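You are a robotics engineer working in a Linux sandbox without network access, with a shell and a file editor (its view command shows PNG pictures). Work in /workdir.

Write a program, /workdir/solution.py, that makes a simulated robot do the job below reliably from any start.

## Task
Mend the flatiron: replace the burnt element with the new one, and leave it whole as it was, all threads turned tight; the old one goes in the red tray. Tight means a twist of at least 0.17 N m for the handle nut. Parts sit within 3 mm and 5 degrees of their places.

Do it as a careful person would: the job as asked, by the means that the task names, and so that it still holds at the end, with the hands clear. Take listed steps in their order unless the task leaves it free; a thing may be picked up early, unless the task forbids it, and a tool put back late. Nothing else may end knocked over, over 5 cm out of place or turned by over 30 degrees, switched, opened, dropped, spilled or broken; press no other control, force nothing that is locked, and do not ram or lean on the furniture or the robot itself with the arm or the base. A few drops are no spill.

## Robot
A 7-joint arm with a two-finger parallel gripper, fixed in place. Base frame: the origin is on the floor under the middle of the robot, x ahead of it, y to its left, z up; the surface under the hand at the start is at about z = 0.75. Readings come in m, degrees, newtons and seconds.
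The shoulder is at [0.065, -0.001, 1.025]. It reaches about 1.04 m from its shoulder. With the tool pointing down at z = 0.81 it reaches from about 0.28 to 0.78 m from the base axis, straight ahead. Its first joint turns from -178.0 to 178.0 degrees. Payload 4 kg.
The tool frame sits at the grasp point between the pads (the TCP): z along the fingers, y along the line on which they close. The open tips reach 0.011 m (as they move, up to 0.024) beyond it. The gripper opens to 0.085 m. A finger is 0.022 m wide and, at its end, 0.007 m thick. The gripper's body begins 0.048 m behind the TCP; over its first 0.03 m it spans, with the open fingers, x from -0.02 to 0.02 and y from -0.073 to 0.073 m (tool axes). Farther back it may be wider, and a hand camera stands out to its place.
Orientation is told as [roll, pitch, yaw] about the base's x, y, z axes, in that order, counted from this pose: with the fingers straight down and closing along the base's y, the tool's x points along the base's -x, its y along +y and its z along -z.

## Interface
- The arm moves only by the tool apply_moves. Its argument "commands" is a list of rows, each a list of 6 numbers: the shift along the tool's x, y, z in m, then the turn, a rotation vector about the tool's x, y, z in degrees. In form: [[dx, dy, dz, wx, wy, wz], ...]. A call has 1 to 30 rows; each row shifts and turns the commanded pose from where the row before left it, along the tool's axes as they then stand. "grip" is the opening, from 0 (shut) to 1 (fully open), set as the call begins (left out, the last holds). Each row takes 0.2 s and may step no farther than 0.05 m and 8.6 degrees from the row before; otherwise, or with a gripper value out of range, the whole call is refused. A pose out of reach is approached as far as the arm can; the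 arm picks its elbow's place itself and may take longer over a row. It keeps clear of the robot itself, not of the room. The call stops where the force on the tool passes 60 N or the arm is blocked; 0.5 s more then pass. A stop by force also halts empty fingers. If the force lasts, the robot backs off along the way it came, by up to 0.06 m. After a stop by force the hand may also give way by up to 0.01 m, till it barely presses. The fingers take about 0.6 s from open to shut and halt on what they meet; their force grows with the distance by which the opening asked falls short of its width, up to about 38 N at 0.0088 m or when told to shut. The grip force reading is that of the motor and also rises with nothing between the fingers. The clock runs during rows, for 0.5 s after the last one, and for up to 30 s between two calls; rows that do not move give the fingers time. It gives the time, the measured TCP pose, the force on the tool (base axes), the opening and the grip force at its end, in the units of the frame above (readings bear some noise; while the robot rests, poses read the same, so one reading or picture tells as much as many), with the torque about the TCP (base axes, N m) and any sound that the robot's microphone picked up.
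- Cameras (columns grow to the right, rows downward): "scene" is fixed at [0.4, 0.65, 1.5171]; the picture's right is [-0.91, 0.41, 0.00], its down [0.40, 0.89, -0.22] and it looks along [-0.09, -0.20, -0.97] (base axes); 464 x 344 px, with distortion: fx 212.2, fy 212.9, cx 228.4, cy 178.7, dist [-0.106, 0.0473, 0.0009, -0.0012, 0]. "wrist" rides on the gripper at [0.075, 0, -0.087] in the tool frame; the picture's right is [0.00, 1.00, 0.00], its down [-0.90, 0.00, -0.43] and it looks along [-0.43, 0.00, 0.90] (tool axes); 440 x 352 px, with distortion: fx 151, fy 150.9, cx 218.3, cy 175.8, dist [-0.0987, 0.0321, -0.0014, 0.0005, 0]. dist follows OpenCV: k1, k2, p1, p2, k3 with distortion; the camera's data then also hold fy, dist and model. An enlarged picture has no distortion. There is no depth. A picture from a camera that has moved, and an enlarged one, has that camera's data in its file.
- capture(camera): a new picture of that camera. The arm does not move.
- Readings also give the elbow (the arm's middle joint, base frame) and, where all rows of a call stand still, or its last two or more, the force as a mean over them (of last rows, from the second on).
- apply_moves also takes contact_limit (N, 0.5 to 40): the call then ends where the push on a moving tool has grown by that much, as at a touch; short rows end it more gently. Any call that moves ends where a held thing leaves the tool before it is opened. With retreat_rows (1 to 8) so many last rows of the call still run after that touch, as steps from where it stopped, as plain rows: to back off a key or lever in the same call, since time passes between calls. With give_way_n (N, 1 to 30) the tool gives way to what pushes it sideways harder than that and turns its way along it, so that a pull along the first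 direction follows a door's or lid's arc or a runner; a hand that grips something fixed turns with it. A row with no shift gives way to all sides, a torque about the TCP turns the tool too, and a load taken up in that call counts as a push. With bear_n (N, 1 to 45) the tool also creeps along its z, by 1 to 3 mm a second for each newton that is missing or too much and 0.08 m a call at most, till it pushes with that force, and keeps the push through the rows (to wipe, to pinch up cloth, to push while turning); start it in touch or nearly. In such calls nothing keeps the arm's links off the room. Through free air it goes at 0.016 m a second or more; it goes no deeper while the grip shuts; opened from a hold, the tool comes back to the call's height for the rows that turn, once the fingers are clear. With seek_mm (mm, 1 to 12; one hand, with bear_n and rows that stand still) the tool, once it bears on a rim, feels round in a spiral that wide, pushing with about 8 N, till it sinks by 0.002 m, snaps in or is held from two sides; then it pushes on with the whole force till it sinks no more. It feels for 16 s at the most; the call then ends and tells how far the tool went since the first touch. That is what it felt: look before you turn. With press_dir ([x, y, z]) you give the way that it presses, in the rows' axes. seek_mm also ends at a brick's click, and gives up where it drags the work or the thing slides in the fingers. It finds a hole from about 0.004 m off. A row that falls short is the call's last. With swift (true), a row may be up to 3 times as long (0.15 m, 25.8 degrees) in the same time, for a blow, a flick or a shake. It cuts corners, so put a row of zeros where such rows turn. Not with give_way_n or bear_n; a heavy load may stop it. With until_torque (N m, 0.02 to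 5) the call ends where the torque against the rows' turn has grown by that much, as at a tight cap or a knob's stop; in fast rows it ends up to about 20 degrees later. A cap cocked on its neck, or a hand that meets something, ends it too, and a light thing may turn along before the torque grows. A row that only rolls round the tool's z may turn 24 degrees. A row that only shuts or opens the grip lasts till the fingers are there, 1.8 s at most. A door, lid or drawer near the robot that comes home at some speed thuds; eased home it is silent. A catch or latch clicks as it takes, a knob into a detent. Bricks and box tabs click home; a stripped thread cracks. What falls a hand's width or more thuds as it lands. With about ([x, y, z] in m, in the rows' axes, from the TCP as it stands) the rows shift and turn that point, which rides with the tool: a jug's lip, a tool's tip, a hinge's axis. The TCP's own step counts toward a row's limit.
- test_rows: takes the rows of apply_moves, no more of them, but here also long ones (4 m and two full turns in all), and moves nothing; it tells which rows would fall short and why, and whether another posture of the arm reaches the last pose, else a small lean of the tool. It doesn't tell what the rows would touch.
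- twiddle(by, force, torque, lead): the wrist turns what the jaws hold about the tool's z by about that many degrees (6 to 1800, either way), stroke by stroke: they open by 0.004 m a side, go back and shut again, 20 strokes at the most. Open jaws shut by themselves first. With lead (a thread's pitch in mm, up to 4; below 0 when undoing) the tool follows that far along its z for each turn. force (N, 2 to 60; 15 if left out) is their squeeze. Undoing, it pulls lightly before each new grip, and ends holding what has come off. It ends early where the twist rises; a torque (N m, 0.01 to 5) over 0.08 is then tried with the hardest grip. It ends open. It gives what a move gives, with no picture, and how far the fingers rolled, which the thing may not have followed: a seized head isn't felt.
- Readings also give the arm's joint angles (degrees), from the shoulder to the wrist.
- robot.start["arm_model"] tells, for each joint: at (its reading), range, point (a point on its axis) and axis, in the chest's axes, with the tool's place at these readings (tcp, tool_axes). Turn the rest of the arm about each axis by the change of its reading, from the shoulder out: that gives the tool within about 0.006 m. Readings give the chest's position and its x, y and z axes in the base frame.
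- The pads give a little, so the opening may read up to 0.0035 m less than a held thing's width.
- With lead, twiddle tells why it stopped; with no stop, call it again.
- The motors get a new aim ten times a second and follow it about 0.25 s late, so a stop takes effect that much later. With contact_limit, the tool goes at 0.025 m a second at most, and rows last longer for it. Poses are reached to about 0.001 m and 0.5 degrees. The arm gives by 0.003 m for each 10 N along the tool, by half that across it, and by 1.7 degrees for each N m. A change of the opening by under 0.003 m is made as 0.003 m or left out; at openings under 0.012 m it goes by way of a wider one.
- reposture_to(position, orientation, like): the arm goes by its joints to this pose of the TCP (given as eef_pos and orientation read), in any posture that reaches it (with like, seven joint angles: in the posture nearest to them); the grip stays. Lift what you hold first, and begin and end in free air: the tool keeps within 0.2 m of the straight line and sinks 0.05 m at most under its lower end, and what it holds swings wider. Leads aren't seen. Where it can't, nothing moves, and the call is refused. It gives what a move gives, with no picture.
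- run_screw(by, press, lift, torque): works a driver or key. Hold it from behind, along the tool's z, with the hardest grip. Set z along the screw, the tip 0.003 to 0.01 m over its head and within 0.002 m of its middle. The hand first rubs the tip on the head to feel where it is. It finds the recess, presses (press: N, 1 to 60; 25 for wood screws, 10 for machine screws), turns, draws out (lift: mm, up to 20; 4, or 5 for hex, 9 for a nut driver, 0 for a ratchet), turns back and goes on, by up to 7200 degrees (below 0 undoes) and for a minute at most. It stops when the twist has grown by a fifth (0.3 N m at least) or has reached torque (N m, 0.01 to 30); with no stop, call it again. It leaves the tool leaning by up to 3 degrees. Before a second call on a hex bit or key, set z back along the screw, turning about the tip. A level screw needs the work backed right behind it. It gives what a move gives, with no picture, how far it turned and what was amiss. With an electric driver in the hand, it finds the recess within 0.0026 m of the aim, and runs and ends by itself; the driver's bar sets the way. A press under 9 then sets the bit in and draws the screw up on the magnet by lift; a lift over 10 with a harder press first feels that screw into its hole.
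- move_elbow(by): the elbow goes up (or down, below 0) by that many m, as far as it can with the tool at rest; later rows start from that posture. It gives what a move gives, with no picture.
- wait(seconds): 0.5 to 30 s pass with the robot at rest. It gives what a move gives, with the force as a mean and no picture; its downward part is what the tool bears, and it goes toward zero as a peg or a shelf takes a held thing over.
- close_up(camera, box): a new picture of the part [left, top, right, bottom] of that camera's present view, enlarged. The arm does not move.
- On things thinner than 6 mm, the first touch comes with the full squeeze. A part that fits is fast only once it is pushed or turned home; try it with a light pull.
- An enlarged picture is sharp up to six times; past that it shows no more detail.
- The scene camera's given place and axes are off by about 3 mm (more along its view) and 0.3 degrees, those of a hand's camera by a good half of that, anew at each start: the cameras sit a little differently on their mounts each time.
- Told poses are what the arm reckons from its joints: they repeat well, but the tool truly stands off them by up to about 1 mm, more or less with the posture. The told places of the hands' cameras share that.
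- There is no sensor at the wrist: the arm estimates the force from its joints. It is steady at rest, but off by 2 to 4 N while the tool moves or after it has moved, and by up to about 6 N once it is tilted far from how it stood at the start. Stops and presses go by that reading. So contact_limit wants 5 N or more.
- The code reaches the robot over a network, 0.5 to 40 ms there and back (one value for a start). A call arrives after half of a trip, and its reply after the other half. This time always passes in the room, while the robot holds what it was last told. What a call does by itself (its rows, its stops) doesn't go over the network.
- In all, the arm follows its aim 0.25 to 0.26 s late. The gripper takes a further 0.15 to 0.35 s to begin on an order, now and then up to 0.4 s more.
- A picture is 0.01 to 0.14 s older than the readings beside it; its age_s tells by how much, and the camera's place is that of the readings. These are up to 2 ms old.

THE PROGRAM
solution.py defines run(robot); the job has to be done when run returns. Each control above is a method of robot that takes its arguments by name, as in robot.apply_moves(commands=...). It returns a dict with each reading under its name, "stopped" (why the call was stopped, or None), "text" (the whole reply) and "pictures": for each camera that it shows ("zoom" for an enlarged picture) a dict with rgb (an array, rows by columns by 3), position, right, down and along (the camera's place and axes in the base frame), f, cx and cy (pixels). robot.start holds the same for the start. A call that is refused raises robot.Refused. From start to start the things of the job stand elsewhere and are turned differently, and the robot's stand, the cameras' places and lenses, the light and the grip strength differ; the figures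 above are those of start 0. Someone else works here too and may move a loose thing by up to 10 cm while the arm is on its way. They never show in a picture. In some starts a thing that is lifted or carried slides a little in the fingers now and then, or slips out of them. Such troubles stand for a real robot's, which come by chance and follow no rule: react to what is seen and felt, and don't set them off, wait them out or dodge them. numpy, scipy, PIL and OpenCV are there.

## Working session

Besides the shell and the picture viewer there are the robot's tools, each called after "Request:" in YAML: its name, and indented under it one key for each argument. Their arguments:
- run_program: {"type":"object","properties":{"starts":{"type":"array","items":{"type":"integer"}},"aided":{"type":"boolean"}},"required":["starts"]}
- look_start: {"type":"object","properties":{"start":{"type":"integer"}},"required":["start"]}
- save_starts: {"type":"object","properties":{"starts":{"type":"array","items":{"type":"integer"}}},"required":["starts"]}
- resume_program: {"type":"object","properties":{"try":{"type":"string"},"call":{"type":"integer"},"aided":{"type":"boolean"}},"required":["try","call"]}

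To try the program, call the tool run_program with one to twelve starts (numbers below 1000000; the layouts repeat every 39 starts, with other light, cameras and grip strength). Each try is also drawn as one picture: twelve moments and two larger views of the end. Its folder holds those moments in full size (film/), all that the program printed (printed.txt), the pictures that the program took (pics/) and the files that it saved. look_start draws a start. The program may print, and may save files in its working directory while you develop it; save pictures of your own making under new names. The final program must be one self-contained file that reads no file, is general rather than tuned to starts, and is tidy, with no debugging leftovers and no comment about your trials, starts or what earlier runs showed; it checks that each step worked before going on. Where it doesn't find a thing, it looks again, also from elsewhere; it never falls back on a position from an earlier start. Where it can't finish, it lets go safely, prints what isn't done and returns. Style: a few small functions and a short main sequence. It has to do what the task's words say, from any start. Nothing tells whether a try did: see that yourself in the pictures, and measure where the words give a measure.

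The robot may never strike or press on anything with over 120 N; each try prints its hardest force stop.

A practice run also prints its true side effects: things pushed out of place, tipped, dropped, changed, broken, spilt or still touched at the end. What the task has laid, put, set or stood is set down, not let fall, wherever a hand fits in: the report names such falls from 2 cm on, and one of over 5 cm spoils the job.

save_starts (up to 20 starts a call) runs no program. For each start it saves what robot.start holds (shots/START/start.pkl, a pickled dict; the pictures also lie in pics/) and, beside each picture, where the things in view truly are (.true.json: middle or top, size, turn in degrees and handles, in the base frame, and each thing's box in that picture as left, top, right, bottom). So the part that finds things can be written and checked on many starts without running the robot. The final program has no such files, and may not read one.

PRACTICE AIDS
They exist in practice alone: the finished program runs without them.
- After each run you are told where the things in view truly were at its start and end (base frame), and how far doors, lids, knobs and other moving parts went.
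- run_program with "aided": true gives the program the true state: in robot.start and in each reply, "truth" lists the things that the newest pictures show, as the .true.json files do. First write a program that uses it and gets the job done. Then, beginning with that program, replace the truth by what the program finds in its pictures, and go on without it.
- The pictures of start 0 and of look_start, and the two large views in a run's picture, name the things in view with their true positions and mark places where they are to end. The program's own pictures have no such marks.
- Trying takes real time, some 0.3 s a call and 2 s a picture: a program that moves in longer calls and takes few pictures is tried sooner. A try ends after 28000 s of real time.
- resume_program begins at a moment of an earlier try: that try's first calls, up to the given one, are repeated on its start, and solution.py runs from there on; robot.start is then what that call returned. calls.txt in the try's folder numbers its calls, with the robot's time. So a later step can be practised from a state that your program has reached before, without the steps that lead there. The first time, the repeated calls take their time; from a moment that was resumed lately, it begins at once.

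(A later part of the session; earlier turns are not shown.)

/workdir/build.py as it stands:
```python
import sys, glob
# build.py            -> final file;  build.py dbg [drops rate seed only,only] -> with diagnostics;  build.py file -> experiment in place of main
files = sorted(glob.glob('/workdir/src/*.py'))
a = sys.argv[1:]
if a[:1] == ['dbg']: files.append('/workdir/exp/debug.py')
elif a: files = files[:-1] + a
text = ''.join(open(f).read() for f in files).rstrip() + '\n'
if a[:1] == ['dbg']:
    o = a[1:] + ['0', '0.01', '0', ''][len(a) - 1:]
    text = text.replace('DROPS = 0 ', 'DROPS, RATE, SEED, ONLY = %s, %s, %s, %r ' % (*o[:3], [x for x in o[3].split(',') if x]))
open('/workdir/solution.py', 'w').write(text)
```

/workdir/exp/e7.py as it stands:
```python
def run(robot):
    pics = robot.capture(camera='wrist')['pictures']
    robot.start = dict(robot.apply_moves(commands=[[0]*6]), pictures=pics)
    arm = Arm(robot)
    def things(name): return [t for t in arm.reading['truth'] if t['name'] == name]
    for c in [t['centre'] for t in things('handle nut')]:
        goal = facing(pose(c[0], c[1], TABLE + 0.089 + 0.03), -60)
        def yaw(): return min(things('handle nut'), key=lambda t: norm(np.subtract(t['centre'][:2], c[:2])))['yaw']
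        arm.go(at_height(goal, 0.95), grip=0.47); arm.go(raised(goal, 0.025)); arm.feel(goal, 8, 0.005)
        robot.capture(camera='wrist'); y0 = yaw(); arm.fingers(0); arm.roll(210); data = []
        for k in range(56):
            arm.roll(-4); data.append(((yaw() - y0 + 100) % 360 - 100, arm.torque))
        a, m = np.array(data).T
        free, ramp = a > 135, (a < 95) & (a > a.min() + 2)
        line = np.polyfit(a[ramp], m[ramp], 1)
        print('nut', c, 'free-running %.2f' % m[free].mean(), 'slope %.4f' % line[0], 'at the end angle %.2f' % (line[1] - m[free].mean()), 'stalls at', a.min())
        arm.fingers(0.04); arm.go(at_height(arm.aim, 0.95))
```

Request:
resume_program:
  try: "runs/038_start137"
  call: 545
  aided: true

```text
start 137: the program ran to its end; ended at 1026 s after 130 calls; force stops 0; side effects: none; picture: runs/039_start137/film.png
truly, at the start (base frame, m): iron soleplate middle [0.516, 0.267, 0.799], turned -121.0 degrees; iron hood middle [0.516, 0.267, 0.782], turned -121.0 degrees; iron handle middle [0.521, 0.276, 0.814], turned -121.0 degrees; new element middle [0.345, 0.345, 0.76], turned 3.0 degrees; handle nut middle [0.545, 0.316, 0.846], turned -121.0 degrees; handle nut middle [0.498, 0.237, 0.846], turned -121.0 degrees; red tray top [0.716, 0.183, 0.754], turned 113.0 degrees
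truly, at the end (base frame, m): iron soleplate middle [0.515, 0.266, 0.799], turned -122.0 degrees; iron hood middle [0.515, 0.267, 0.781], turned -124.0 degrees; iron handle middle [0.521, 0.275, 0.814], turned -123.0 degrees; handle nut middle [0.545, 0.314, 0.846], turned -111.0 degrees; handle nut middle [0.496, 0.237, 0.846], turned -138.0 degrees; burnt element middle [0.709, 0.182, 0.764], turned 23.0 degrees; red tray top [0.716, 0.183, 0.754], turned 113.0 degrees; red tray middle [0.716, 0.183, 0.764], turned -67.0 degrees; upturned basket middle [0.547, 0.61, 0.786], turned 150.0 degrees
nut [0.545, 0.315, 0.846] free-running 0.04 slope -0.0037 at the end angle 0.36 stalls at 2.0
nut [0.496, 0.237, 0.846] free-running 0.05 slope -0.0025 at the end angle 0.33 stalls at -3.0
```

Request:
resume_program:
  try: "runs/038_start162"
  call: 622
  aided: true

```text
start 162: the program ran to its end; ended at 1236 s after 130 calls; force stops 0; side effects: none; picture: runs/040_start162/film.png
truly, at the start (base frame, m): iron soleplate middle [0.478, 0.406, 0.799], turned -121.0 degrees; iron hood middle [0.479, 0.406, 0.782], turned -121.0 degrees; iron handle middle [0.484, 0.415, 0.814], turned -121.0 degrees; new element middle [0.331, 0.544, 0.76], turned 62.0 degrees; handle nut middle [0.508, 0.454, 0.846], turned -121.0 degrees; handle nut middle [0.46, 0.376, 0.846], turned -121.0 degrees; red tray top [0.69, 0.301, 0.754], turned 131.0 degrees; red tray middle [0.69, 0.301, 0.764], turned -49.0 degrees
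truly, at the end (base frame, m): iron soleplate middle [0.478, 0.405, 0.799], turned -122.0 degrees; iron hood middle [0.479, 0.407, 0.781], turned -123.0 degrees; iron handle middle [0.483, 0.414, 0.814], turned -123.0 degrees; handle nut middle [0.508, 0.453, 0.846], turned -74.0 degrees; handle nut middle [0.459, 0.376, 0.846], turned -133.0 degrees; burnt element middle [0.684, 0.298, 0.764], turned 41.0 degrees; red tray top [0.69, 0.301, 0.754], turned 131.0 degrees; red tray middle [0.69, 0.301, 0.764], turned -49.0 degrees; upturned basket middle [0.512, 0.787, 0.786], turned 150.0 degrees
nut [0.508, 0.454, 0.846] free-running -0.04 slope -0.0028 at the end angle 0.30 stalls at -4.0
nut [0.459, 0.376, 0.846] free-running -0.02 slope -0.0021 at the end angle 0.29 stalls at -1.0
```

```bash
cd /workdir && python3 build.py && md5sum solution.py final_v1.py
```

```text
a55ea284112343a23b01255466416d34  solution.py
a55ea284112343a23b01255466416d34  final_v1.py
```

Request:
run_program:
  starts: [1015,1016,1017,1018,1019,1021,1022,1023,1025,1026,1027,1028]

```text
start 1015: the program ran to its end; ended at 975 s after 589 calls; force stops 0; side effects: none; picture: runs/041_start1015/film.png
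truly, at the start (base frame, m): iron soleplate middle [0.522, 0.309, 0.799], turned -137.0 degrees; iron hood middle [0.523, 0.309, 0.782], turned -137.0 degrees; iron handle middle [0.53, 0.317, 0.814], turned -137.0 degrees; new element middle [0.416, 0.461, 0.76], turned 175.0 degrees; handle nut middle [0.564, 0.348, 0.846], turned -137.0 degrees; handle nut middle [0.497, 0.285, 0.846], turned -137.0 degrees; red tray top [0.747, 0.283, 0.754], turned 145.0 degrees; red tray middle [0.747, 0.283, 0.764], turned -35.0 degrees
truly, at the end (base frame, m): iron soleplate middle [0.52, 0.309, 0.799], turned -138.0 degrees; iron hood middle [0.52, 0.31, 0.781], turned -138.0 degrees; iron handle middle [0.527, 0.317, 0.814], turned -138.0 degrees; handle nut middle [0.562, 0.347, 0.846], turned -152.0 degrees; handle nut middle [0.494, 0.285, 0.846], turned -158.0 degrees; burnt element middle [0.744, 0.281, 0.764], turned 55.0 degrees; red tray top [0.747, 0.283, 0.754], turned 145.0 degrees; red tray middle [0.747, 0.283, 0.764], turned -35.0 degrees
the rear nut is tight at about 0.30 N m
the front nut is tight at about 0.37 N m
The iron is mended.

start 1016: the program ran to its end; ended at 930 s after 557 calls; force stops 0; side effects: none; picture: runs/041_start1016/film.png
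truly, at the start (base frame, m): iron soleplate middle [0.336, 0.377, 0.799], turned 165.0 degrees; iron hood middle [0.337, 0.377, 0.782], turned 165.0 degrees; iron handle middle [0.347, 0.374, 0.814], turned 165.0 degrees; new element middle [0.075, 0.528, 0.76], turned -50.0 degrees; handle nut middle [0.391, 0.362, 0.846], turned 165.0 degrees; handle nut middle [0.302, 0.386, 0.846], turned 165.0 degrees; red tray top [0.568, 0.235, 0.754], turned 145.0 degrees; leaflet middle [0.115, 0.73, 0.874], turned -49.0 degrees
truly, at the end (base frame, m): iron soleplate middle [0.335, 0.377, 0.799], turned 164.0 degrees; iron hood middle [0.335, 0.378, 0.781], turned 164.0 degrees; iron handle middle [0.346, 0.375, 0.814], turned 164.0 degrees; handle nut middle [0.39, 0.362, 0.846], turned 156.0 degrees; handle nut middle [0.301, 0.386, 0.846], turned 152.0 degrees; burnt element middle [0.566, 0.232, 0.764], turned 55.0 degrees; red tray top [0.568, 0.235, 0.754], turned 145.0 degrees; red tray middle [0.568, 0.235, 0.764], turned -35.0 degrees; upturned basket middle [0.441, 0.716, 0.786], turned 150.0 degrees; leaflet middle [0.115, 0.73, 0.874], turned -49.0 degrees
the rear nut is tight at about 0.33 N m
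the front nut is tight at about 0.30 N m
The iron is mended.

start 1017: the program ran to its end; ended at 1033 s after 583 calls; force stops 0; side effects: none; picture: runs/041_start1017/film.png
truly, at the start (base frame, m): iron soleplate middle [0.477, 0.404, 0.799], turned -117.0 degrees; iron hood middle [0.477, 0.404, 0.782], turned -117.0 degrees; iron handle middle [0.482, 0.414, 0.814], turned -117.0 degrees; new element middle [0.294, 0.504, 0.76], turned 106.0 degrees; handle nut middle [0.503, 0.455, 0.846], turned -117.0 degrees; handle nut middle [0.461, 0.373, 0.846], turned -117.0 degrees; red tray top [0.669, 0.323, 0.754], turned 133.0 degrees; leaflet middle [0.17, 0.761, 0.874], turned -45.0 degrees
truly, at the end (base frame, m): iron soleplate middle [0.473, 0.402, 0.799], turned -119.0 degrees; iron hood middle [0.472, 0.403, 0.781], turned -119.0 degrees; iron handle middle [0.477, 0.412, 0.814], turned -119.0 degrees; handle nut middle [0.5, 0.452, 0.846], turned -143.0 degrees; handle nut middle [0.456, 0.371, 0.846], turned -141.0 degrees; burnt element middle [0.665, 0.319, 0.764], turned 42.0 degrees; red tray top [0.669, 0.323, 0.754], turned 133.0 degrees; red tray middle [0.669, 0.323, 0.764], turned -47.0 degrees
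the fingers missed the hood
the rear nut is tight at about 0.31 N m
the front nut is tight at about 0.32 N m
The iron is mended.

start 1018: the program ran to its end; ended at 998 s after 594 calls; force stops 0; side effects: none; picture: runs/041_start1018/film.png
truly, at the start (base frame, m): iron soleplate middle [0.522, 0.462, 0.799], turned -128.0 degrees; iron hood middle [0.522, 0.463, 0.782], turned -128.0 degrees; iron handle middle [0.529, 0.471, 0.814], turned -128.0 degrees; new element middle [0.315, 0.527, 0.76], turned -37.0 degrees; handle nut middle [0.557, 0.507, 0.846], turned -128.0 degrees; handle nut middle [0.5, 0.435, 0.846], turned -128.0 degrees; red tray top [0.698, 0.303, 0.754], turned 101.0 degrees
truly, at the end (base frame, m): iron soleplate middle [0.52, 0.461, 0.799], turned -128.0 degrees; iron hood middle [0.52, 0.462, 0.781], turned -128.0 degrees; iron handle middle [0.526, 0.469, 0.814], turned -128.0 degrees; handle nut middle [0.555, 0.506, 0.846], turned -127.0 degrees; handle nut middle [0.498, 0.434, 0.846], turned -141.0 degrees; burnt element middle [0.692, 0.303, 0.764], turned 10.0 degrees; red tray top [0.698, 0.303, 0.754], turned 101.0 degrees; red tray middle [0.698, 0.303, 0.764], turned -79.0 degrees; upturned basket middle [0.582, 0.787, 0.786], turned 150.0 degrees
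the arm stopped in row 11: the held thing left the tool
the rear nut is tight at about 0.19 N m
the front nut is tight at about 0.33 N m
The iron is mended.

start 1019: the program ran to its end; ended at 972 s after 562 calls; force stops 0; side effects: none; picture: runs/041_start1019/film.png
truly, at the start (base frame, m): iron soleplate middle [0.485, 0.429, 0.799], turned -123.0 degrees; iron hood middle [0.485, 0.43, 0.782], turned -123.0 degrees; iron handle middle [0.491, 0.439, 0.814], turned -123.0 degrees; new element middle [0.287, 0.544, 0.76], turned 62.0 degrees; handle nut middle [0.516, 0.477, 0.846], turned -123.0 degrees; handle nut middle [0.466, 0.4, 0.846], turned -123.0 degrees; red tray top [0.662, 0.326, 0.754], turned 139.0 degrees
truly, at the end (base frame, m): iron soleplate middle [0.484, 0.428, 0.799], turned -124.0 degrees; iron hood middle [0.484, 0.429, 0.781], turned -125.0 degrees; iron handle middle [0.489, 0.437, 0.814], turned -124.0 degrees; handle nut middle [0.516, 0.475, 0.846], turned -140.0 degrees; handle nut middle [0.464, 0.399, 0.846], turned -141.0 degrees; burnt element middle [0.658, 0.321, 0.764], turned 49.0 degrees; red tray top [0.662, 0.326, 0.754], turned 139.0 degrees; red tray middle [0.662, 0.326, 0.764], turned -41.0 degrees
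the rear nut is tight at about 0.30 N m
the front nut is tight at about 0.32 N m
The iron is mended.

start 1021: the program ran to its end; ended at 943 s after 559 calls; force stops 0; side effects: none; picture: runs/041_start1021/film.png
truly, at the start (base frame, m): iron soleplate middle [0.399, 0.371, 0.799], turned 163.0 degrees; iron hood middle [0.4, 0.371, 0.782], turned 163.0 degrees; iron handle middle [0.41, 0.368, 0.814], turned 163.0 degrees; new element middle [0.197, 0.467, 0.76], turned 43.0 degrees; handle nut middle [0.454, 0.355, 0.846], turned 163.0 degrees; handle nut middle [0.366, 0.381, 0.846], turned 163.0 degrees; red tray top [0.612, 0.273, 0.754], turned 142.0 degrees; red tray middle [0.612, 0.273, 0.764], turned -38.0 degrees
truly, at the end (base frame, m): iron soleplate middle [0.399, 0.371, 0.799], turned 163.0 degrees; iron hood middle [0.4, 0.372, 0.781], turned 163.0 degrees; iron handle middle [0.409, 0.368, 0.814], turned 163.0 degrees; handle nut middle [0.454, 0.354, 0.846], turned 106.0 degrees; handle nut middle [0.366, 0.381, 0.846], turned 156.0 degrees; burnt element middle [0.608, 0.267, 0.764], turned 52.0 degrees; red tray top [0.612, 0.273, 0.754], turned 142.0 degrees; red tray middle [0.612, 0.273, 0.764], turned -38.0 degrees; upturned basket middle [0.441, 0.716, 0.786], turned 150.0 degrees
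the rear nut is tight at about 0.36 N m
the front nut is tight at about 0.42 N m
The iron is mended.

start 1022: the program ran to its end; ended at 998 s after 573 calls; force stops 0; side effects: none; picture: runs/041_start1022/film.png
truly, at the start (base frame, m): iron soleplate middle [0.521, 0.454, 0.799], turned -133.0 degrees; iron hood middle [0.522, 0.454, 0.782], turned -133.0 degrees; iron handle middle [0.529, 0.462, 0.814], turned -133.0 degrees; new element middle [0.288, 0.431, 0.76], turned 148.0 degrees; handle nut middle [0.56, 0.496, 0.846], turned -133.0 degrees; handle nut middle [0.498, 0.428, 0.846], turned -133.0 degrees; red tray top [0.673, 0.26, 0.754], turned 151.0 degrees; red tray middle [0.673, 0.26, 0.764], turned -29.0 degrees
truly, at the end (base frame, m): iron soleplate middle [0.521, 0.45, 0.799], turned -133.0 degrees; iron hood middle [0.521, 0.451, 0.781], turned -133.0 degrees; iron handle middle [0.527, 0.458, 0.814], turned -133.0 degrees; handle nut middle [0.559, 0.492, 0.846], turned -158.0 degrees; handle nut middle [0.497, 0.424, 0.846], turned -152.0 degrees; burnt element middle [0.672, 0.256, 0.764], turned 61.0 degrees; red tray top [0.673, 0.26, 0.754], turned 151.0 degrees; red tray middle [0.673, 0.26, 0.764], turned -29.0 degrees; leaflet middle [0.301, 0.669, 0.874], turned -41.0 degrees; upturned basket middle [0.582, 0.716, 0.786], turned 150.0 degrees
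the rear nut is tight at about 0.39 N m
the front nut is tight at about 0.45 N m
The iron is mended.

start 1023: the program ran to its end; ended at 988 s after 564 calls; force stops 0; side effects: none; picture: runs/041_start1023/film.png
truly, at the start (base frame, m): iron soleplate middle [0.457, 0.483, 0.799], turned -169.0 degrees; iron hood middle [0.457, 0.483, 0.782], turned -169.0 degrees; iron handle middle [0.467, 0.485, 0.814], turned -169.0 degrees; new element middle [0.304, 0.585, 0.76], turned 62.0 degrees; handle nut middle [0.512, 0.494, 0.846], turned -169.0 degrees; handle nut middle [0.422, 0.477, 0.846], turned -169.0 degrees; red tray top [0.603, 0.325, 0.754], turned 129.0 degrees
truly, at the end (base frame, m): iron soleplate middle [0.457, 0.484, 0.799], turned -170.0 degrees; iron hood middle [0.458, 0.485, 0.781], turned -170.0 degrees; iron handle middle [0.468, 0.487, 0.814], turned -170.0 degrees; handle nut middle [0.513, 0.494, 0.846], turned 159.0 degrees; handle nut middle [0.422, 0.479, 0.846], turned 161.0 degrees; burnt element middle [0.598, 0.324, 0.764], turned 39.0 degrees; red tray top [0.603, 0.325, 0.754], turned 129.0 degrees; red tray middle [0.603, 0.325, 0.764], turned -51.0 degrees; upturned basket middle [0.476, 0.823, 0.786], turned 150.0 degrees
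the rear nut is tight at about 0.48 N m
the front nut is tight at about 0.48 N m
The iron is mended.

start 1025: the program ran to its end; ended at 1081 s after 614 calls; force stops 0; side effects: none; picture: runs/041_start1025/film.png
truly, at the start (base frame, m): iron soleplate middle [0.534, 0.438, 0.799], turned -144.0 degrees; iron hood middle [0.534, 0.438, 0.782], turned -144.0 degrees; iron handle middle [0.543, 0.444, 0.814], turned -144.0 degrees; new element middle [0.359, 0.574, 0.76], turned 52.0 degrees; handle nut middle [0.58, 0.472, 0.846], turned -144.0 degrees; handle nut middle [0.506, 0.417, 0.846], turned -144.0 degrees; red tray top [0.671, 0.31, 0.754], turned 147.0 degrees
truly, at the end (base frame, m): iron soleplate middle [0.535, 0.438, 0.799], turned -143.0 degrees; iron hood middle [0.535, 0.439, 0.781], turned -143.0 degrees; iron handle middle [0.543, 0.444, 0.814], turned -144.0 degrees; handle nut middle [0.581, 0.472, 0.846], turned -156.0 degrees; handle nut middle [0.507, 0.417, 0.846], turned -153.0 degrees; burnt element middle [0.664, 0.304, 0.764], turned 56.0 degrees; red tray top [0.671, 0.31, 0.754], turned 147.0 degrees; red tray middle [0.671, 0.31, 0.764], turned -33.0 degrees; upturned basket middle [0.512, 0.787, 0.786], turned 150.0 degrees
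the fingers missed the pressure plate
the arm stopped in row 5: the held thing left the tool
the rear nut is tight at about 0.39 N m
the front nut is tight at about 0.48 N m
The iron is mended.

start 1026: the program ran to its end; ended at 1010 s after 586 calls; force stops 0; side effects: none; picture: runs/041_start1026/film.png
truly, at the start (base frame, m): iron soleplate middle [0.429, 0.438, 0.799], turned -173.0 degrees; iron hood middle [0.429, 0.438, 0.782], turned -173.0 degrees; iron handle middle [0.44, 0.439, 0.814], turned -173.0 degrees; new element middle [0.309, 0.558, 0.76], turned 50.0 degrees; handle nut middle [0.485, 0.444, 0.846], turned -173.0 degrees; handle nut middle [0.394, 0.434, 0.846], turned -173.0 degrees; red tray top [0.531, 0.231, 0.754], turned 123.0 degrees
truly, at the end (base frame, m): iron soleplate middle [0.43, 0.437, 0.799], turned -173.0 degrees; iron hood middle [0.43, 0.438, 0.781], turned -173.0 degrees; iron handle middle [0.44, 0.439, 0.814], turned -174.0 degrees; handle nut middle [0.486, 0.444, 0.846], turned 165.0 degrees; handle nut middle [0.395, 0.433, 0.846], turned 175.0 degrees; burnt element middle [0.527, 0.227, 0.764], turned 33.0 degrees; red tray top [0.531, 0.231, 0.754], turned 123.0 degrees; red tray middle [0.531, 0.231, 0.764], turned -57.0 degrees; upturned basket middle [0.441, 0.787, 0.786], turned 150.0 degrees
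the fingers missed the pressure plate
the rear nut is tight at about 0.29 N m
the front nut is tight at about 0.50 N m
The iron is mended.

start 1027: the program ran to its end; ended at 1020 s after 595 calls; force stops 0; side effects: none; picture: runs/041_start1027/film.png
truly, at the start (base frame, m): iron soleplate middle [0.558, 0.433, 0.799], turned -168.0 degrees; iron hood middle [0.559, 0.433, 0.782], turned -168.0 degrees; iron handle middle [0.569, 0.435, 0.814], turned -168.0 degrees; new element middle [0.377, 0.537, 0.76], turned -51.0 degrees; handle nut middle [0.614, 0.445, 0.846], turned -168.0 degrees; handle nut middle [0.524, 0.426, 0.846], turned -168.0 degrees; red tray top [0.78, 0.327, 0.754], turned 143.0 degrees
truly, at the end (base frame, m): iron soleplate middle [0.557, 0.434, 0.799], turned -169.0 degrees; iron hood middle [0.558, 0.435, 0.781], turned -169.0 degrees; iron handle middle [0.567, 0.436, 0.814], turned -168.0 degrees; handle nut middle [0.613, 0.445, 0.846], turned 170.0 degrees; handle nut middle [0.522, 0.427, 0.846], turned 172.0 degrees; burnt element middle [0.776, 0.322, 0.764], turned 53.0 degrees; red tray top [0.78, 0.327, 0.754], turned 143.0 degrees; red tray middle [0.78, 0.327, 0.764], turned -37.0 degrees
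the rear nut is tight at about 0.45 N m
the front nut is tight at about 0.19 N m
The iron is mended.

start 1028: the program ran to its end; ended at 953 s after 547 calls; force stops 0; side effects: none; picture: runs/041_start1028/film.png
truly, at the start (base frame, m): iron soleplate middle [0.45, 0.443, 0.799], turned -173.0 degrees; iron hood middle [0.451, 0.443, 0.782], turned -173.0 degrees; iron handle middle [0.461, 0.445, 0.814], turned -173.0 degrees; new element middle [0.169, 0.477, 0.76], turned 167.0 degrees; handle nut middle [0.507, 0.45, 0.846], turned -173.0 degrees; handle nut middle [0.415, 0.439, 0.846], turned -173.0 degrees; red tray top [0.592, 0.256, 0.754], turned 131.0 degrees; leaflet middle [0.17, 0.761, 0.874], turned -45.0 degrees
truly, at the end (base frame, m): iron soleplate middle [0.449, 0.444, 0.799], turned -173.0 degrees; iron hood middle [0.45, 0.445, 0.781], turned -173.0 degrees; iron handle middle [0.459, 0.445, 0.814], turned -173.0 degrees; handle nut middle [0.506, 0.45, 0.846], turned -176.0 degrees; handle nut middle [0.414, 0.44, 0.846], turned 180.0 degrees; burnt element middle [0.588, 0.253, 0.764], turned 41.0 degrees; red tray top [0.592, 0.256, 0.754], turned 131.0 degrees; red tray middle [0.592, 0.256, 0.764], turned -49.0 degrees; upturned basket middle [0.476, 0.752, 0.786], turned 150.0 degrees
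the rear nut is tight at about 0.32 N m
the front nut is tight at about 0.36 N m
The iron is mended.
```

```bash
cd /workdir && python3 build.py exp/e7.py
```

```text
(no output)
```

Request:
resume_program:
  try: "runs/041_start1018"
  call: 594
  aided: true

```text
start 1018: the program ran to its end; ended at 1105 s after 130 calls; force stops 0; side effects: none; picture: runs/042_start1018/film.png
truly, at the start (base frame, m): iron soleplate middle [0.522, 0.462, 0.799], turned -128.0 degrees; iron hood middle [0.522, 0.463, 0.782], turned -128.0 degrees; iron handle middle [0.529, 0.471, 0.814], turned -128.0 degrees; new element middle [0.315, 0.527, 0.76], turned -37.0 degrees; handle nut middle [0.557, 0.507, 0.846], turned -128.0 degrees; handle nut middle [0.5, 0.435, 0.846], turned -128.0 degrees; red tray top [0.698, 0.303, 0.754], turned 101.0 degrees
truly, at the end (base frame, m): iron soleplate middle [0.52, 0.462, 0.799], turned -129.0 degrees; iron hood middle [0.52, 0.462, 0.781], turned -129.0 degrees; iron handle middle [0.527, 0.47, 0.814], turned -129.0 degrees; handle nut middle [0.555, 0.506, 0.846], turned -130.0 degrees; handle nut middle [0.498, 0.434, 0.846], turned -142.0 degrees; burnt element middle [0.692, 0.303, 0.764], turned 10.0 degrees; red tray top [0.698, 0.303, 0.754], turned 101.0 degrees; red tray middle [0.698, 0.303, 0.764], turned -79.0 degrees; upturned basket middle [0.582, 0.787, 0.786], turned 150.0 degrees; leaflet middle [0.276, 0.797, 0.874], turned -45.0 degrees
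nut [0.555, 0.506, 0.846] free-running 0.06 slope -0.0033 at the end angle 0.31 stalls at -3.0
nut [0.498, 0.434, 0.846] free-running 0.08 slope -0.0036 at the end angle 0.32 stalls at -1.0
```

Request:
resume_program:
  try: "runs/041_start1027"
  call: 595
  aided: true

```text
start 1027: the program ran to its end; ended at 1125 s after 130 calls; force stops 0; side effects: none; picture: runs/043_start1027/film.png
truly, at the start (base frame, m): iron soleplate middle [0.558, 0.433, 0.799], turned -168.0 degrees; iron hood middle [0.559, 0.433, 0.782], turned -168.0 degrees; iron handle middle [0.569, 0.435, 0.814], turned -168.0 degrees; new element middle [0.377, 0.537, 0.76], turned -51.0 degrees; handle nut middle [0.614, 0.445, 0.846], turned -168.0 degrees; handle nut middle [0.524, 0.426, 0.846], turned -168.0 degrees; red tray top [0.78, 0.327, 0.754], turned 143.0 degrees
truly, at the end (base frame, m): iron soleplate middle [0.556, 0.434, 0.799], turned -169.0 degrees; iron hood middle [0.557, 0.435, 0.781], turned -170.0 degrees; iron handle middle [0.567, 0.436, 0.814], turned -170.0 degrees; handle nut middle [0.612, 0.445, 0.846], turned 172.0 degrees; handle nut middle [0.522, 0.428, 0.846], turned -180.0 degrees; burnt element middle [0.776, 0.322, 0.764], turned 53.0 degrees; red tray top [0.78, 0.327, 0.754], turned 143.0 degrees; red tray middle [0.78, 0.327, 0.764], turned -37.0 degrees; upturned basket middle [0.618, 0.823, 0.786], turned 150.0 degrees
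nut [0.613, 0.445, 0.846] free-running -0.09 slope -0.0016 at the end angle 0.30 stalls at 3.0
nut [0.522, 0.427, 0.846] free-running -0.06 slope -0.0024 at the end angle 0.35 stalls at 8.0
```

```bash
cd /workdir && python3 build.py && md5sum solution.py final_v1.py
```

```text
a55ea284112343a23b01255466416d34  solution.py
a55ea284112343a23b01255466416d34  final_v1.py
```

Request:
run_program:
  starts: [50715,50717,50718,50722,50723,50725,50726,50727]

```text
start 50715: the program ran to its end; ended at 492 s after 281 calls; force stops 0; side effects: none; picture: runs/044_start50715/film.png
truly, at the start (base frame, m): iron soleplate middle [0.594, 0.375, 0.799], turned -154.0 degrees; iron hood middle [0.594, 0.375, 0.782], turned -154.0 degrees; iron handle middle [0.603, 0.38, 0.814], turned -154.0 degrees; new element middle [0.404, 0.456, 0.76], turned -6.0 degrees; red tray top [0.719, 0.244, 0.754], turned 126.0 degrees
truly, at the end (base frame, m): iron soleplate middle [0.554, 0.337, 0.799], turned -154.0 degrees; pressure plate middle [0.553, 0.336, 0.775], turned -154.0 degrees; iron hood middle [0.557, 0.192, 0.771], turned 131.0 degrees; iron handle middle [0.389, 0.358, 0.775], turned -40.0 degrees; new element middle [0.404, 0.456, 0.76], turned -6.0 degrees; handle nut middle [0.289, 0.413, 0.757], turned 157.0 degrees; burnt element middle [0.558, 0.339, 0.77], turned -154.0 degrees; red tray top [0.72, 0.245, 0.754], turned 126.0 degrees; red tray middle [0.72, 0.245, 0.764], turned -54.0 degrees
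the hood didn't come to rest where it should
the hood didn't come to rest where it should
the hood didn't come to rest where it should
the hood didn't come to rest where it should
the hood didn't come to rest where it should
the hood didn't come to rest where it should
the hood didn't come to rest where it should
the hood didn't come to rest where it should
the hood didn't come to rest where it should
the hood didn't come to rest where it should
Stopped: too many mishaps in one step. Not done: take the hood off; take the pressure plate off; lay the burnt element in the red tray; put the new element on; put the pressure plate on; put the hood on; put the handle on; put the rear nut on; put the front nut on; slide the iron back.

start 50717: the program ran to its end; ended at 1053 s after 572 calls; force stops 0; side effects: none; picture: runs/044_start50717/film.png
truly, at the start (base frame, m): iron soleplate middle [0.5, 0.418, 0.799], turned -107.0 degrees; iron hood middle [0.5, 0.419, 0.782], turned -107.0 degrees; iron handle middle [0.503, 0.429, 0.814], turned -107.0 degrees; new element middle [0.201, 0.549, 0.76], turned 117.0 degrees; handle nut middle [0.516, 0.473, 0.846], turned -107.0 degrees; handle nut middle [0.49, 0.385, 0.846], turned -107.0 degrees; red tray top [0.714, 0.281, 0.754], turned 122.0 degrees; red tray middle [0.714, 0.281, 0.764], turned -58.0 degrees
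truly, at the end (base frame, m): iron soleplate middle [0.5, 0.419, 0.799], turned -107.0 degrees; iron hood middle [0.501, 0.42, 0.781], turned -108.0 degrees; iron handle middle [0.503, 0.429, 0.814], turned -107.0 degrees; handle nut middle [0.517, 0.473, 0.846], turned -141.0 degrees; handle nut middle [0.49, 0.385, 0.846], turned -120.0 degrees; burnt element middle [0.71, 0.279, 0.764], turned 32.0 degrees; red tray top [0.714, 0.281, 0.754], turned 122.0 degrees; red tray middle [0.714, 0.281, 0.764], turned -58.0 degrees; upturned basket middle [0.547, 0.752, 0.786], turned 150.0 degrees
the arm stopped in row 4: the held thing left the tool
the rear nut is tight at about 0.37 N m
the front nut is tight at about 0.43 N m
The iron is mended.

start 50718: the program ran to its end; ended at 1107 s after 620 calls; force stops 0; side effects: none; picture: runs/044_start50718/film.png
truly, at the start (base frame, m): iron soleplate middle [0.507, 0.419, 0.799], turned -126.0 degrees; iron hood middle [0.507, 0.419, 0.782], turned -126.0 degrees; iron handle middle [0.514, 0.428, 0.814], turned -126.0 degrees; new element middle [0.297, 0.544, 0.76], turned -39.0 degrees; handle nut middle [0.541, 0.465, 0.846], turned -126.0 degrees; handle nut middle [0.487, 0.391, 0.846], turned -126.0 degrees; red tray top [0.654, 0.293, 0.754], turned 130.0 degrees; red tray middle [0.654, 0.293, 0.764], turned -50.0 degrees
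truly, at the end (base frame, m): iron soleplate middle [0.506, 0.417, 0.799], turned -127.0 degrees; iron hood middle [0.505, 0.418, 0.781], turned -127.0 degrees; iron handle middle [0.511, 0.427, 0.814], turned -127.0 degrees; handle nut middle [0.54, 0.463, 0.846], turned -144.0 degrees; handle nut middle [0.485, 0.389, 0.846], turned 42.0 degrees; burnt element middle [0.649, 0.289, 0.764], turned 40.0 degrees; red tray top [0.654, 0.293, 0.754], turned 130.0 degrees; red tray middle [0.654, 0.293, 0.764], turned -50.0 degrees
the rear nut is tight at about 0.26 N m
the arm stopped in row 5: the held thing left the tool
the arm stopped in row 6: the held thing left the tool
the front nut is tight at about 0.35 N m
The iron is mended.

start 50722: the program ran to its end; ended at 967 s after 547 calls; force stops 0; side effects: none; picture: runs/044_start50722/film.png
truly, at the start (base frame, m): iron soleplate middle [0.452, 0.437, 0.799], turned -104.0 degrees; iron hood middle [0.453, 0.438, 0.782], turned -104.0 degrees; iron handle middle [0.455, 0.448, 0.814], turned -104.0 degrees; new element middle [0.388, 0.684, 0.76], turned 113.0 degrees; handle nut middle [0.466, 0.492, 0.846], turned -104.0 degrees; handle nut middle [0.444, 0.403, 0.846], turned -104.0 degrees; red tray top [0.661, 0.336, 0.754], turned 139.0 degrees
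truly, at the end (base frame, m): iron soleplate middle [0.451, 0.435, 0.799], turned -105.0 degrees; iron hood middle [0.45, 0.435, 0.781], turned -106.0 degrees; iron handle middle [0.453, 0.445, 0.814], turned -105.0 degrees; handle nut middle [0.466, 0.49, 0.846], turned -97.0 degrees; handle nut middle [0.441, 0.401, 0.846], turned -110.0 degrees; burnt element middle [0.658, 0.333, 0.764], turned 49.0 degrees; red tray top [0.661, 0.336, 0.754], turned 139.0 degrees; red tray middle [0.661, 0.336, 0.764], turned -41.0 degrees
the rear nut is tight at about 0.44 N m
the front nut is tight at about 0.47 N m
The iron is mended.

start 50723: the program ran to its end; ended at 922 s after 531 calls; force stops 0; side effects: none; picture: runs/044_start50723/film.png
truly, at the start (base frame, m): iron soleplate middle [0.505, 0.385, 0.799], turned -172.0 degrees; iron hood middle [0.505, 0.385, 0.782], turned -172.0 degrees; iron handle middle [0.516, 0.386, 0.814], turned -172.0 degrees; new element middle [0.212, 0.555, 0.76], turned -34.0 degrees; handle nut middle [0.561, 0.393, 0.846], turned -172.0 degrees; handle nut middle [0.47, 0.38, 0.846], turned -172.0 degrees; red tray top [0.69, 0.294, 0.754], turned 136.0 degrees
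truly, at the end (base frame, m): iron soleplate middle [0.505, 0.385, 0.799], turned -171.0 degrees; iron hood middle [0.505, 0.385, 0.781], turned -172.0 degrees; iron handle middle [0.515, 0.386, 0.814], turned -171.0 degrees; handle nut middle [0.561, 0.393, 0.846], turned -175.0 degrees; handle nut middle [0.47, 0.379, 0.846], turned -173.0 degrees; burnt element middle [0.686, 0.291, 0.764], turned 46.0 degrees; red tray top [0.69, 0.294, 0.754], turned 136.0 degrees; red tray middle [0.69, 0.294, 0.764], turned -44.0 degrees; upturned basket middle [0.547, 0.752, 0.786], turned 150.0 degrees
the rear nut is tight at about 0.53 N m
the front nut is tight at about 0.25 N m
The iron is mended.

start 50725: the program ran to its end; ended at 979 s after 560 calls; force stops 0; side effects: none; picture: runs/044_start50725/film.png
truly, at the start (base frame, m): iron soleplate middle [0.408, 0.514, 0.799], turned -88.0 degrees; iron hood middle [0.408, 0.515, 0.782], turned -88.0 degrees; iron handle middle [0.408, 0.525, 0.814], turned -88.0 degrees; new element middle [0.183, 0.605, 0.76], turned -46.0 degrees; handle nut middle [0.406, 0.571, 0.846], turned -88.0 degrees; handle nut middle [0.409, 0.479, 0.846], turned -88.0 degrees; red tray top [0.582, 0.371, 0.754], turned 150.0 degrees; red tray middle [0.582, 0.371, 0.764], turned -30.0 degrees
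truly, at the end (base frame, m): iron soleplate middle [0.406, 0.513, 0.799], turned -90.0 degrees; iron hood middle [0.405, 0.514, 0.781], turned -90.0 degrees; iron handle middle [0.406, 0.524, 0.814], turned -90.0 degrees; handle nut middle [0.406, 0.57, 0.846], turned -107.0 degrees; handle nut middle [0.406, 0.478, 0.846], turned -107.0 degrees; burnt element middle [0.58, 0.367, 0.764], turned 60.0 degrees; red tray top [0.582, 0.371, 0.754], turned 150.0 degrees; red tray middle [0.582, 0.371, 0.764], turned -30.0 degrees; upturned basket middle [0.476, 0.823, 0.786], turned 150.0 degrees
the rear nut is tight at about 0.40 N m
the front nut is tight at about 0.35 N m
The iron is mended.

start 50726: the program ran to its end; ended at 953 s after 546 calls; force stops 0; side effects: none; picture: runs/044_start50726/film.png
truly, at the start (base frame, m): iron soleplate middle [0.444, 0.485, 0.799], turned -102.0 degrees; iron hood middle [0.444, 0.485, 0.782], turned -102.0 degrees; iron handle middle [0.446, 0.496, 0.814], turned -102.0 degrees; new element middle [0.146, 0.596, 0.76], turned -74.0 degrees; handle nut middle [0.455, 0.541, 0.846], turned -102.0 degrees; handle nut middle [0.437, 0.451, 0.846], turned -102.0 degrees; red tray top [0.595, 0.297, 0.754], turned 132.0 degrees
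truly, at the end (base frame, m): iron soleplate middle [0.444, 0.484, 0.799], turned -103.0 degrees; iron hood middle [0.444, 0.484, 0.781], turned -103.0 degrees; iron handle middle [0.446, 0.494, 0.814], turned -103.0 degrees; handle nut middle [0.457, 0.539, 0.846], turned -122.0 degrees; handle nut middle [0.437, 0.45, 0.846], turned -117.0 degrees; burnt element middle [0.589, 0.293, 0.764], turned 42.0 degrees; red tray top [0.595, 0.297, 0.754], turned 132.0 degrees; red tray middle [0.595, 0.297, 0.764], turned -48.0 degrees; upturned basket middle [0.512, 0.787, 0.786], turned 150.0 degrees
the rear nut is tight at about 0.33 N m
the front nut is tight at about 0.46 N m
The iron is mended.

start 50727: the program ran to its end; ended at 1046 s after 599 calls; force stops 0; side effects: none; picture: runs/044_start50727/film.png
truly, at the start (base frame, m): iron soleplate middle [0.519, 0.416, 0.799], turned -123.0 degrees; iron hood middle [0.519, 0.417, 0.782], turned -123.0 degrees; iron handle middle [0.525, 0.425, 0.814], turned -123.0 degrees; new element middle [0.364, 0.516, 0.76], turned -48.0 degrees; handle nut middle [0.55, 0.464, 0.846], turned -123.0 degrees; handle nut middle [0.5, 0.387, 0.846], turned -123.0 degrees; red tray top [0.612, 0.263, 0.754], turned 136.0 degrees
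truly, at the end (base frame, m): iron soleplate middle [0.518, 0.412, 0.799], turned -122.0 degrees; iron hood middle [0.518, 0.413, 0.781], turned -123.0 degrees; iron handle middle [0.523, 0.422, 0.814], turned -123.0 degrees; handle nut middle [0.549, 0.461, 0.846], turned -79.0 degrees; handle nut middle [0.499, 0.383, 0.846], turned -141.0 degrees; burnt element middle [0.608, 0.259, 0.764], turned 46.0 degrees; red tray top [0.612, 0.263, 0.754], turned 136.0 degrees; red tray middle [0.612, 0.263, 0.764], turned -44.0 degrees
the arm stopped in row 5: the held thing left the tool
the rear nut is tight at about 0.51 N m
the front nut is tight at about 0.46 N m
The iron is mended.
```

Request:
run_program:
  starts: [780029,780030,780031,780033,780034,780035,780037,780038]

```text
start 780029: the program ran to its end; ended at 1058 s after 597 calls; force stops 0; side effects: none; picture: runs/045_start780029/film.png
truly, at the start (base frame, m): iron soleplate middle [0.59, 0.384, 0.799], turned 165.0 degrees; iron hood middle [0.59, 0.384, 0.782], turned 165.0 degrees; iron handle middle [0.601, 0.381, 0.814], turned 165.0 degrees; new element middle [0.322, 0.506, 0.76], turned -28.0 degrees; handle nut middle [0.645, 0.369, 0.846], turned 165.0 degrees; handle nut middle [0.556, 0.393, 0.846], turned 165.0 degrees; red tray top [0.73, 0.184, 0.754], turned 146.0 degrees
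truly, at the end (base frame, m): iron soleplate middle [0.589, 0.382, 0.799], turned 164.0 degrees; iron hood middle [0.59, 0.382, 0.781], turned 165.0 degrees; iron handle middle [0.6, 0.38, 0.814], turned 164.0 degrees; handle nut middle [0.644, 0.367, 0.846], turned 153.0 degrees; handle nut middle [0.556, 0.391, 0.846], turned 152.0 degrees; burnt element middle [0.727, 0.18, 0.764], turned 55.0 degrees; red tray top [0.73, 0.184, 0.754], turned 146.0 degrees; red tray middle [0.73, 0.184, 0.764], turned -34.0 degrees; upturned basket middle [0.653, 0.716, 0.786], turned 150.0 degrees; leaflet middle [0.347, 0.726, 0.874], turned -45.0 degrees
the rear nut is tight at about 0.20 N m
the front nut is tight at about 0.53 N m
The iron is mended.

start 780030: the program ran to its end; ended at 1282 s after 677 calls; force stops 0; side effects: none; picture: runs/045_start780030/film.png
truly, at the start (base frame, m): iron soleplate middle [0.532, 0.332, 0.799], turned -172.0 degrees; iron hood middle [0.533, 0.332, 0.782], turned -172.0 degrees; iron handle middle [0.543, 0.334, 0.814], turned -172.0 degrees; new element middle [0.385, 0.422, 0.76], turned -140.0 degrees; handle nut middle [0.589, 0.34, 0.846], turned -172.0 degrees; handle nut middle [0.497, 0.327, 0.846], turned -172.0 degrees; red tray top [0.695, 0.186, 0.754], turned 139.0 degrees; leaflet middle [0.207, 0.64, 0.874], turned -60.0 degrees
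truly, at the end (base frame, m): iron soleplate middle [0.531, 0.332, 0.799], turned -172.0 degrees; iron hood middle [0.531, 0.333, 0.781], turned -172.0 degrees; iron handle middle [0.541, 0.334, 0.814], turned -172.0 degrees; handle nut middle [0.587, 0.34, 0.846], turned 180.0 degrees; handle nut middle [0.496, 0.327, 0.846], turned -176.0 degrees; burnt element middle [0.692, 0.183, 0.764], turned 48.0 degrees; red tray top [0.695, 0.186, 0.754], turned 139.0 degrees; red tray middle [0.695, 0.186, 0.764], turned -41.0 degrees; upturned basket middle [0.547, 0.681, 0.786], turned 150.0 degrees
can't find the iron
can't find the iron
can't find the iron
the rear nut is tight at about 0.37 N m
the front nut is tight at about 0.29 N m
The iron is mended.

start 780031: the program ran to its end; ended at 1035 s after 603 calls; force stops 0; side effects: none; picture: runs/045_start780031/film.png
truly, at the start (base frame, m): iron soleplate middle [0.465, 0.473, 0.799], turned -132.0 degrees; iron hood middle [0.465, 0.474, 0.782], turned -132.0 degrees; iron handle middle [0.472, 0.482, 0.814], turned -132.0 degrees; new element middle [0.255, 0.541, 0.76], turned 169.0 degrees; handle nut middle [0.503, 0.516, 0.846], turned -132.0 degrees; handle nut middle [0.441, 0.448, 0.846], turned -132.0 degrees; red tray top [0.598, 0.346, 0.754], turned 132.0 degrees
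truly, at the end (base frame, m): iron soleplate middle [0.464, 0.469, 0.799], turned -133.0 degrees; iron hood middle [0.464, 0.47, 0.781], turned -133.0 degrees; iron handle middle [0.471, 0.477, 0.814], turned -133.0 degrees; handle nut middle [0.503, 0.511, 0.846], turned 168.0 degrees; handle nut middle [0.441, 0.443, 0.846], turned -152.0 degrees; burnt element middle [0.594, 0.343, 0.764], turned 41.0 degrees; red tray top [0.598, 0.346, 0.754], turned 132.0 degrees; red tray middle [0.598, 0.346, 0.764], turned -48.0 degrees
the arm stopped in row 7: the held thing left the tool
the rear nut is tight at about 0.36 N m
the front nut is tight at about 0.50 N m
The iron is mended.

start 780033: the program ran to its end; ended at 1015 s after 587 calls; force stops 0; side effects: none; picture: runs/045_start780033/film.png
truly, at the start (base frame, m): iron soleplate middle [0.432, 0.441, 0.799], turned -171.0 degrees; iron hood middle [0.433, 0.441, 0.782], turned -171.0 degrees; iron handle middle [0.443, 0.443, 0.814], turned -171.0 degrees; new element middle [0.161, 0.522, 0.76], turned -54.0 degrees; handle nut middle [0.488, 0.45, 0.846], turned -171.0 degrees; handle nut middle [0.398, 0.436, 0.846], turned -171.0 degrees; red tray top [0.589, 0.316, 0.754], turned 144.0 degrees; red tray middle [0.589, 0.316, 0.764], turned -36.0 degrees
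truly, at the end (base frame, m): iron soleplate middle [0.432, 0.442, 0.799], turned -171.0 degrees; iron hood middle [0.432, 0.443, 0.781], turned -171.0 degrees; iron handle middle [0.442, 0.444, 0.814], turned -171.0 degrees; handle nut middle [0.488, 0.451, 0.846], turned 168.0 degrees; handle nut middle [0.397, 0.437, 0.846], turned 171.0 degrees; burnt element middle [0.586, 0.312, 0.764], turned 54.0 degrees; red tray top [0.589, 0.316, 0.754], turned 144.0 degrees; red tray middle [0.589, 0.316, 0.764], turned -36.0 degrees; upturned basket middle [0.476, 0.752, 0.786], turned 150.0 degrees; leaflet middle [0.17, 0.761, 0.874], turned -45.0 degrees
the arm stopped in row 4: the held thing left the tool
the rear nut is tight at about 0.32 N m
the front nut is tight at about 0.34 N m
The iron is mended.

start 780034: the program ran to its end; ended at 924 s after 560 calls; force stops 0; side effects: none; picture: runs/045_start780034/film.png
truly, at the start (base frame, m): iron soleplate middle [0.427, 0.454, 0.799], turned -107.0 degrees; iron hood middle [0.427, 0.455, 0.782], turned -107.0 degrees; iron handle middle [0.43, 0.465, 0.814], turned -107.0 degrees; new element middle [0.108, 0.541, 0.76], turned 170.0 degrees; handle nut middle [0.444, 0.509, 0.846], turned -107.0 degrees; handle nut middle [0.417, 0.421, 0.846], turned -107.0 degrees; red tray top [0.538, 0.243, 0.754], turned 100.0 degrees
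truly, at the end (base frame, m): iron soleplate middle [0.428, 0.453, 0.799], turned -108.0 degrees; iron hood middle [0.428, 0.454, 0.781], turned -109.0 degrees; iron handle middle [0.43, 0.464, 0.814], turned -109.0 degrees; handle nut middle [0.446, 0.507, 0.846], turned -124.0 degrees; handle nut middle [0.417, 0.42, 0.846], turned -120.0 degrees; burnt element middle [0.532, 0.242, 0.764], turned 9.0 degrees; red tray top [0.538, 0.243, 0.754], turned 100.0 degrees; red tray middle [0.538, 0.243, 0.764], turned -80.0 degrees; upturned basket middle [0.476, 0.752, 0.786], turned 150.0 degrees
the rear nut is tight at about 0.32 N m
the front nut is tight at about 0.44 N m
The iron is mended.

start 780035: the program ran to its end; ended at 921 s after 562 calls; force stops 0; side effects: none; picture: runs/045_start780035/film.png
truly, at the start (base frame, m): iron soleplate middle [0.451, 0.391, 0.799], turned -117.0 degrees; iron hood middle [0.451, 0.392, 0.782], turned -117.0 degrees; iron handle middle [0.456, 0.401, 0.814], turned -117.0 degrees; new element middle [0.227, 0.525, 0.76], turned -58.0 degrees; handle nut middle [0.477, 0.442, 0.846], turned -117.0 degrees; handle nut middle [0.435, 0.36, 0.846], turned -117.0 degrees; red tray top [0.736, 0.234, 0.754], turned 125.0 degrees
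truly, at the end (base frame, m): iron soleplate middle [0.451, 0.39, 0.799], turned -118.0 degrees; iron hood middle [0.451, 0.391, 0.781], turned -117.0 degrees; iron handle middle [0.455, 0.4, 0.814], turned -118.0 degrees; handle nut middle [0.477, 0.441, 0.846], turned -135.0 degrees; handle nut middle [0.435, 0.359, 0.846], turned -137.0 degrees; burnt element middle [0.732, 0.231, 0.764], turned 35.0 degrees; red tray top [0.736, 0.234, 0.754], turned 125.0 degrees; red tray middle [0.736, 0.234, 0.764], turned -55.0 degrees
the rear nut is tight at about 0.29 N m
the front nut is tight at about 0.30 N m
The iron is mended.

start 780037: the program ran to its end; ended at 1086 s after 639 calls; force stops 0; side effects: none; picture: runs/045_start780037/film.png
truly, at the start (base frame, m): iron soleplate middle [0.532, 0.409, 0.799], turned -87.0 degrees; iron hood middle [0.532, 0.41, 0.782], turned -87.0 degrees; iron handle middle [0.531, 0.42, 0.814], turned -87.0 degrees; new element middle [0.313, 0.492, 0.76], turned -49.0 degrees; handle nut middle [0.529, 0.466, 0.846], turned -87.0 degrees; handle nut middle [0.533, 0.374, 0.846], turned -87.0 degrees; red tray top [0.753, 0.285, 0.754], turned 136.0 degrees
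truly, at the end (base frame, m): iron soleplate middle [0.531, 0.41, 0.799], turned -88.0 degrees; iron hood middle [0.53, 0.411, 0.781], turned -88.0 degrees; iron handle middle [0.53, 0.42, 0.814], turned -88.0 degrees; handle nut middle [0.529, 0.467, 0.846], turned -133.0 degrees; handle nut middle [0.533, 0.375, 0.846], turned -105.0 degrees; burnt element middle [0.751, 0.282, 0.764], turned 46.0 degrees; red tray top [0.754, 0.286, 0.754], turned 136.0 degrees; red tray middle [0.754, 0.286, 0.764], turned -44.0 degrees
the hood didn't come to rest where it should
the hood didn't come to rest where it should
the hood didn't come to rest where it should
the hood didn't come to rest where it should
the hood didn't come to rest where it should
the hood didn't come to rest where it should
the hood didn't come to rest where it should
the hood didn't come to rest where it should
the fingers missed the rear nut
the rear nut is tight at about 0.40 N m
the front nut is tight at about 0.36 N m
The iron is mended.

start 780038: the program ran to its end; ended at 933 s after 559 calls; force stops 0; side effects: none; picture: runs/045_start780038/film.png
truly, at the start (base frame, m): iron soleplate middle [0.385, 0.416, 0.799], turned -177.0 degrees; iron hood middle [0.385, 0.416, 0.782], turned -177.0 degrees; iron handle middle [0.396, 0.416, 0.814], turned -177.0 degrees; new element middle [0.218, 0.523, 0.76], turned 22.0 degrees; handle nut middle [0.442, 0.419, 0.846], turned -177.0 degrees; handle nut middle [0.35, 0.414, 0.846], turned -177.0 degrees; red tray top [0.537, 0.217, 0.754], turned 137.0 degrees; red tray middle [0.537, 0.217, 0.764], turned -43.0 degrees
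truly, at the end (base frame, m): iron soleplate middle [0.385, 0.415, 0.799], turned -177.0 degrees; iron hood middle [0.386, 0.416, 0.781], turned -177.0 degrees; iron handle middle [0.396, 0.416, 0.814], turned -177.0 degrees; handle nut middle [0.442, 0.418, 0.846], turned 163.0 degrees; handle nut middle [0.35, 0.413, 0.846], turned 165.0 degrees; burnt element middle [0.535, 0.213, 0.764], turned 47.0 degrees; red tray top [0.537, 0.217, 0.754], turned 137.0 degrees; red tray middle [0.537, 0.217, 0.764], turned -43.0 degrees; upturned basket middle [0.406, 0.752, 0.786], turned 150.0 degrees
the rear nut is tight at about 0.25 N m
the front nut is tight at about 0.33 N m
The iron is mended.
```

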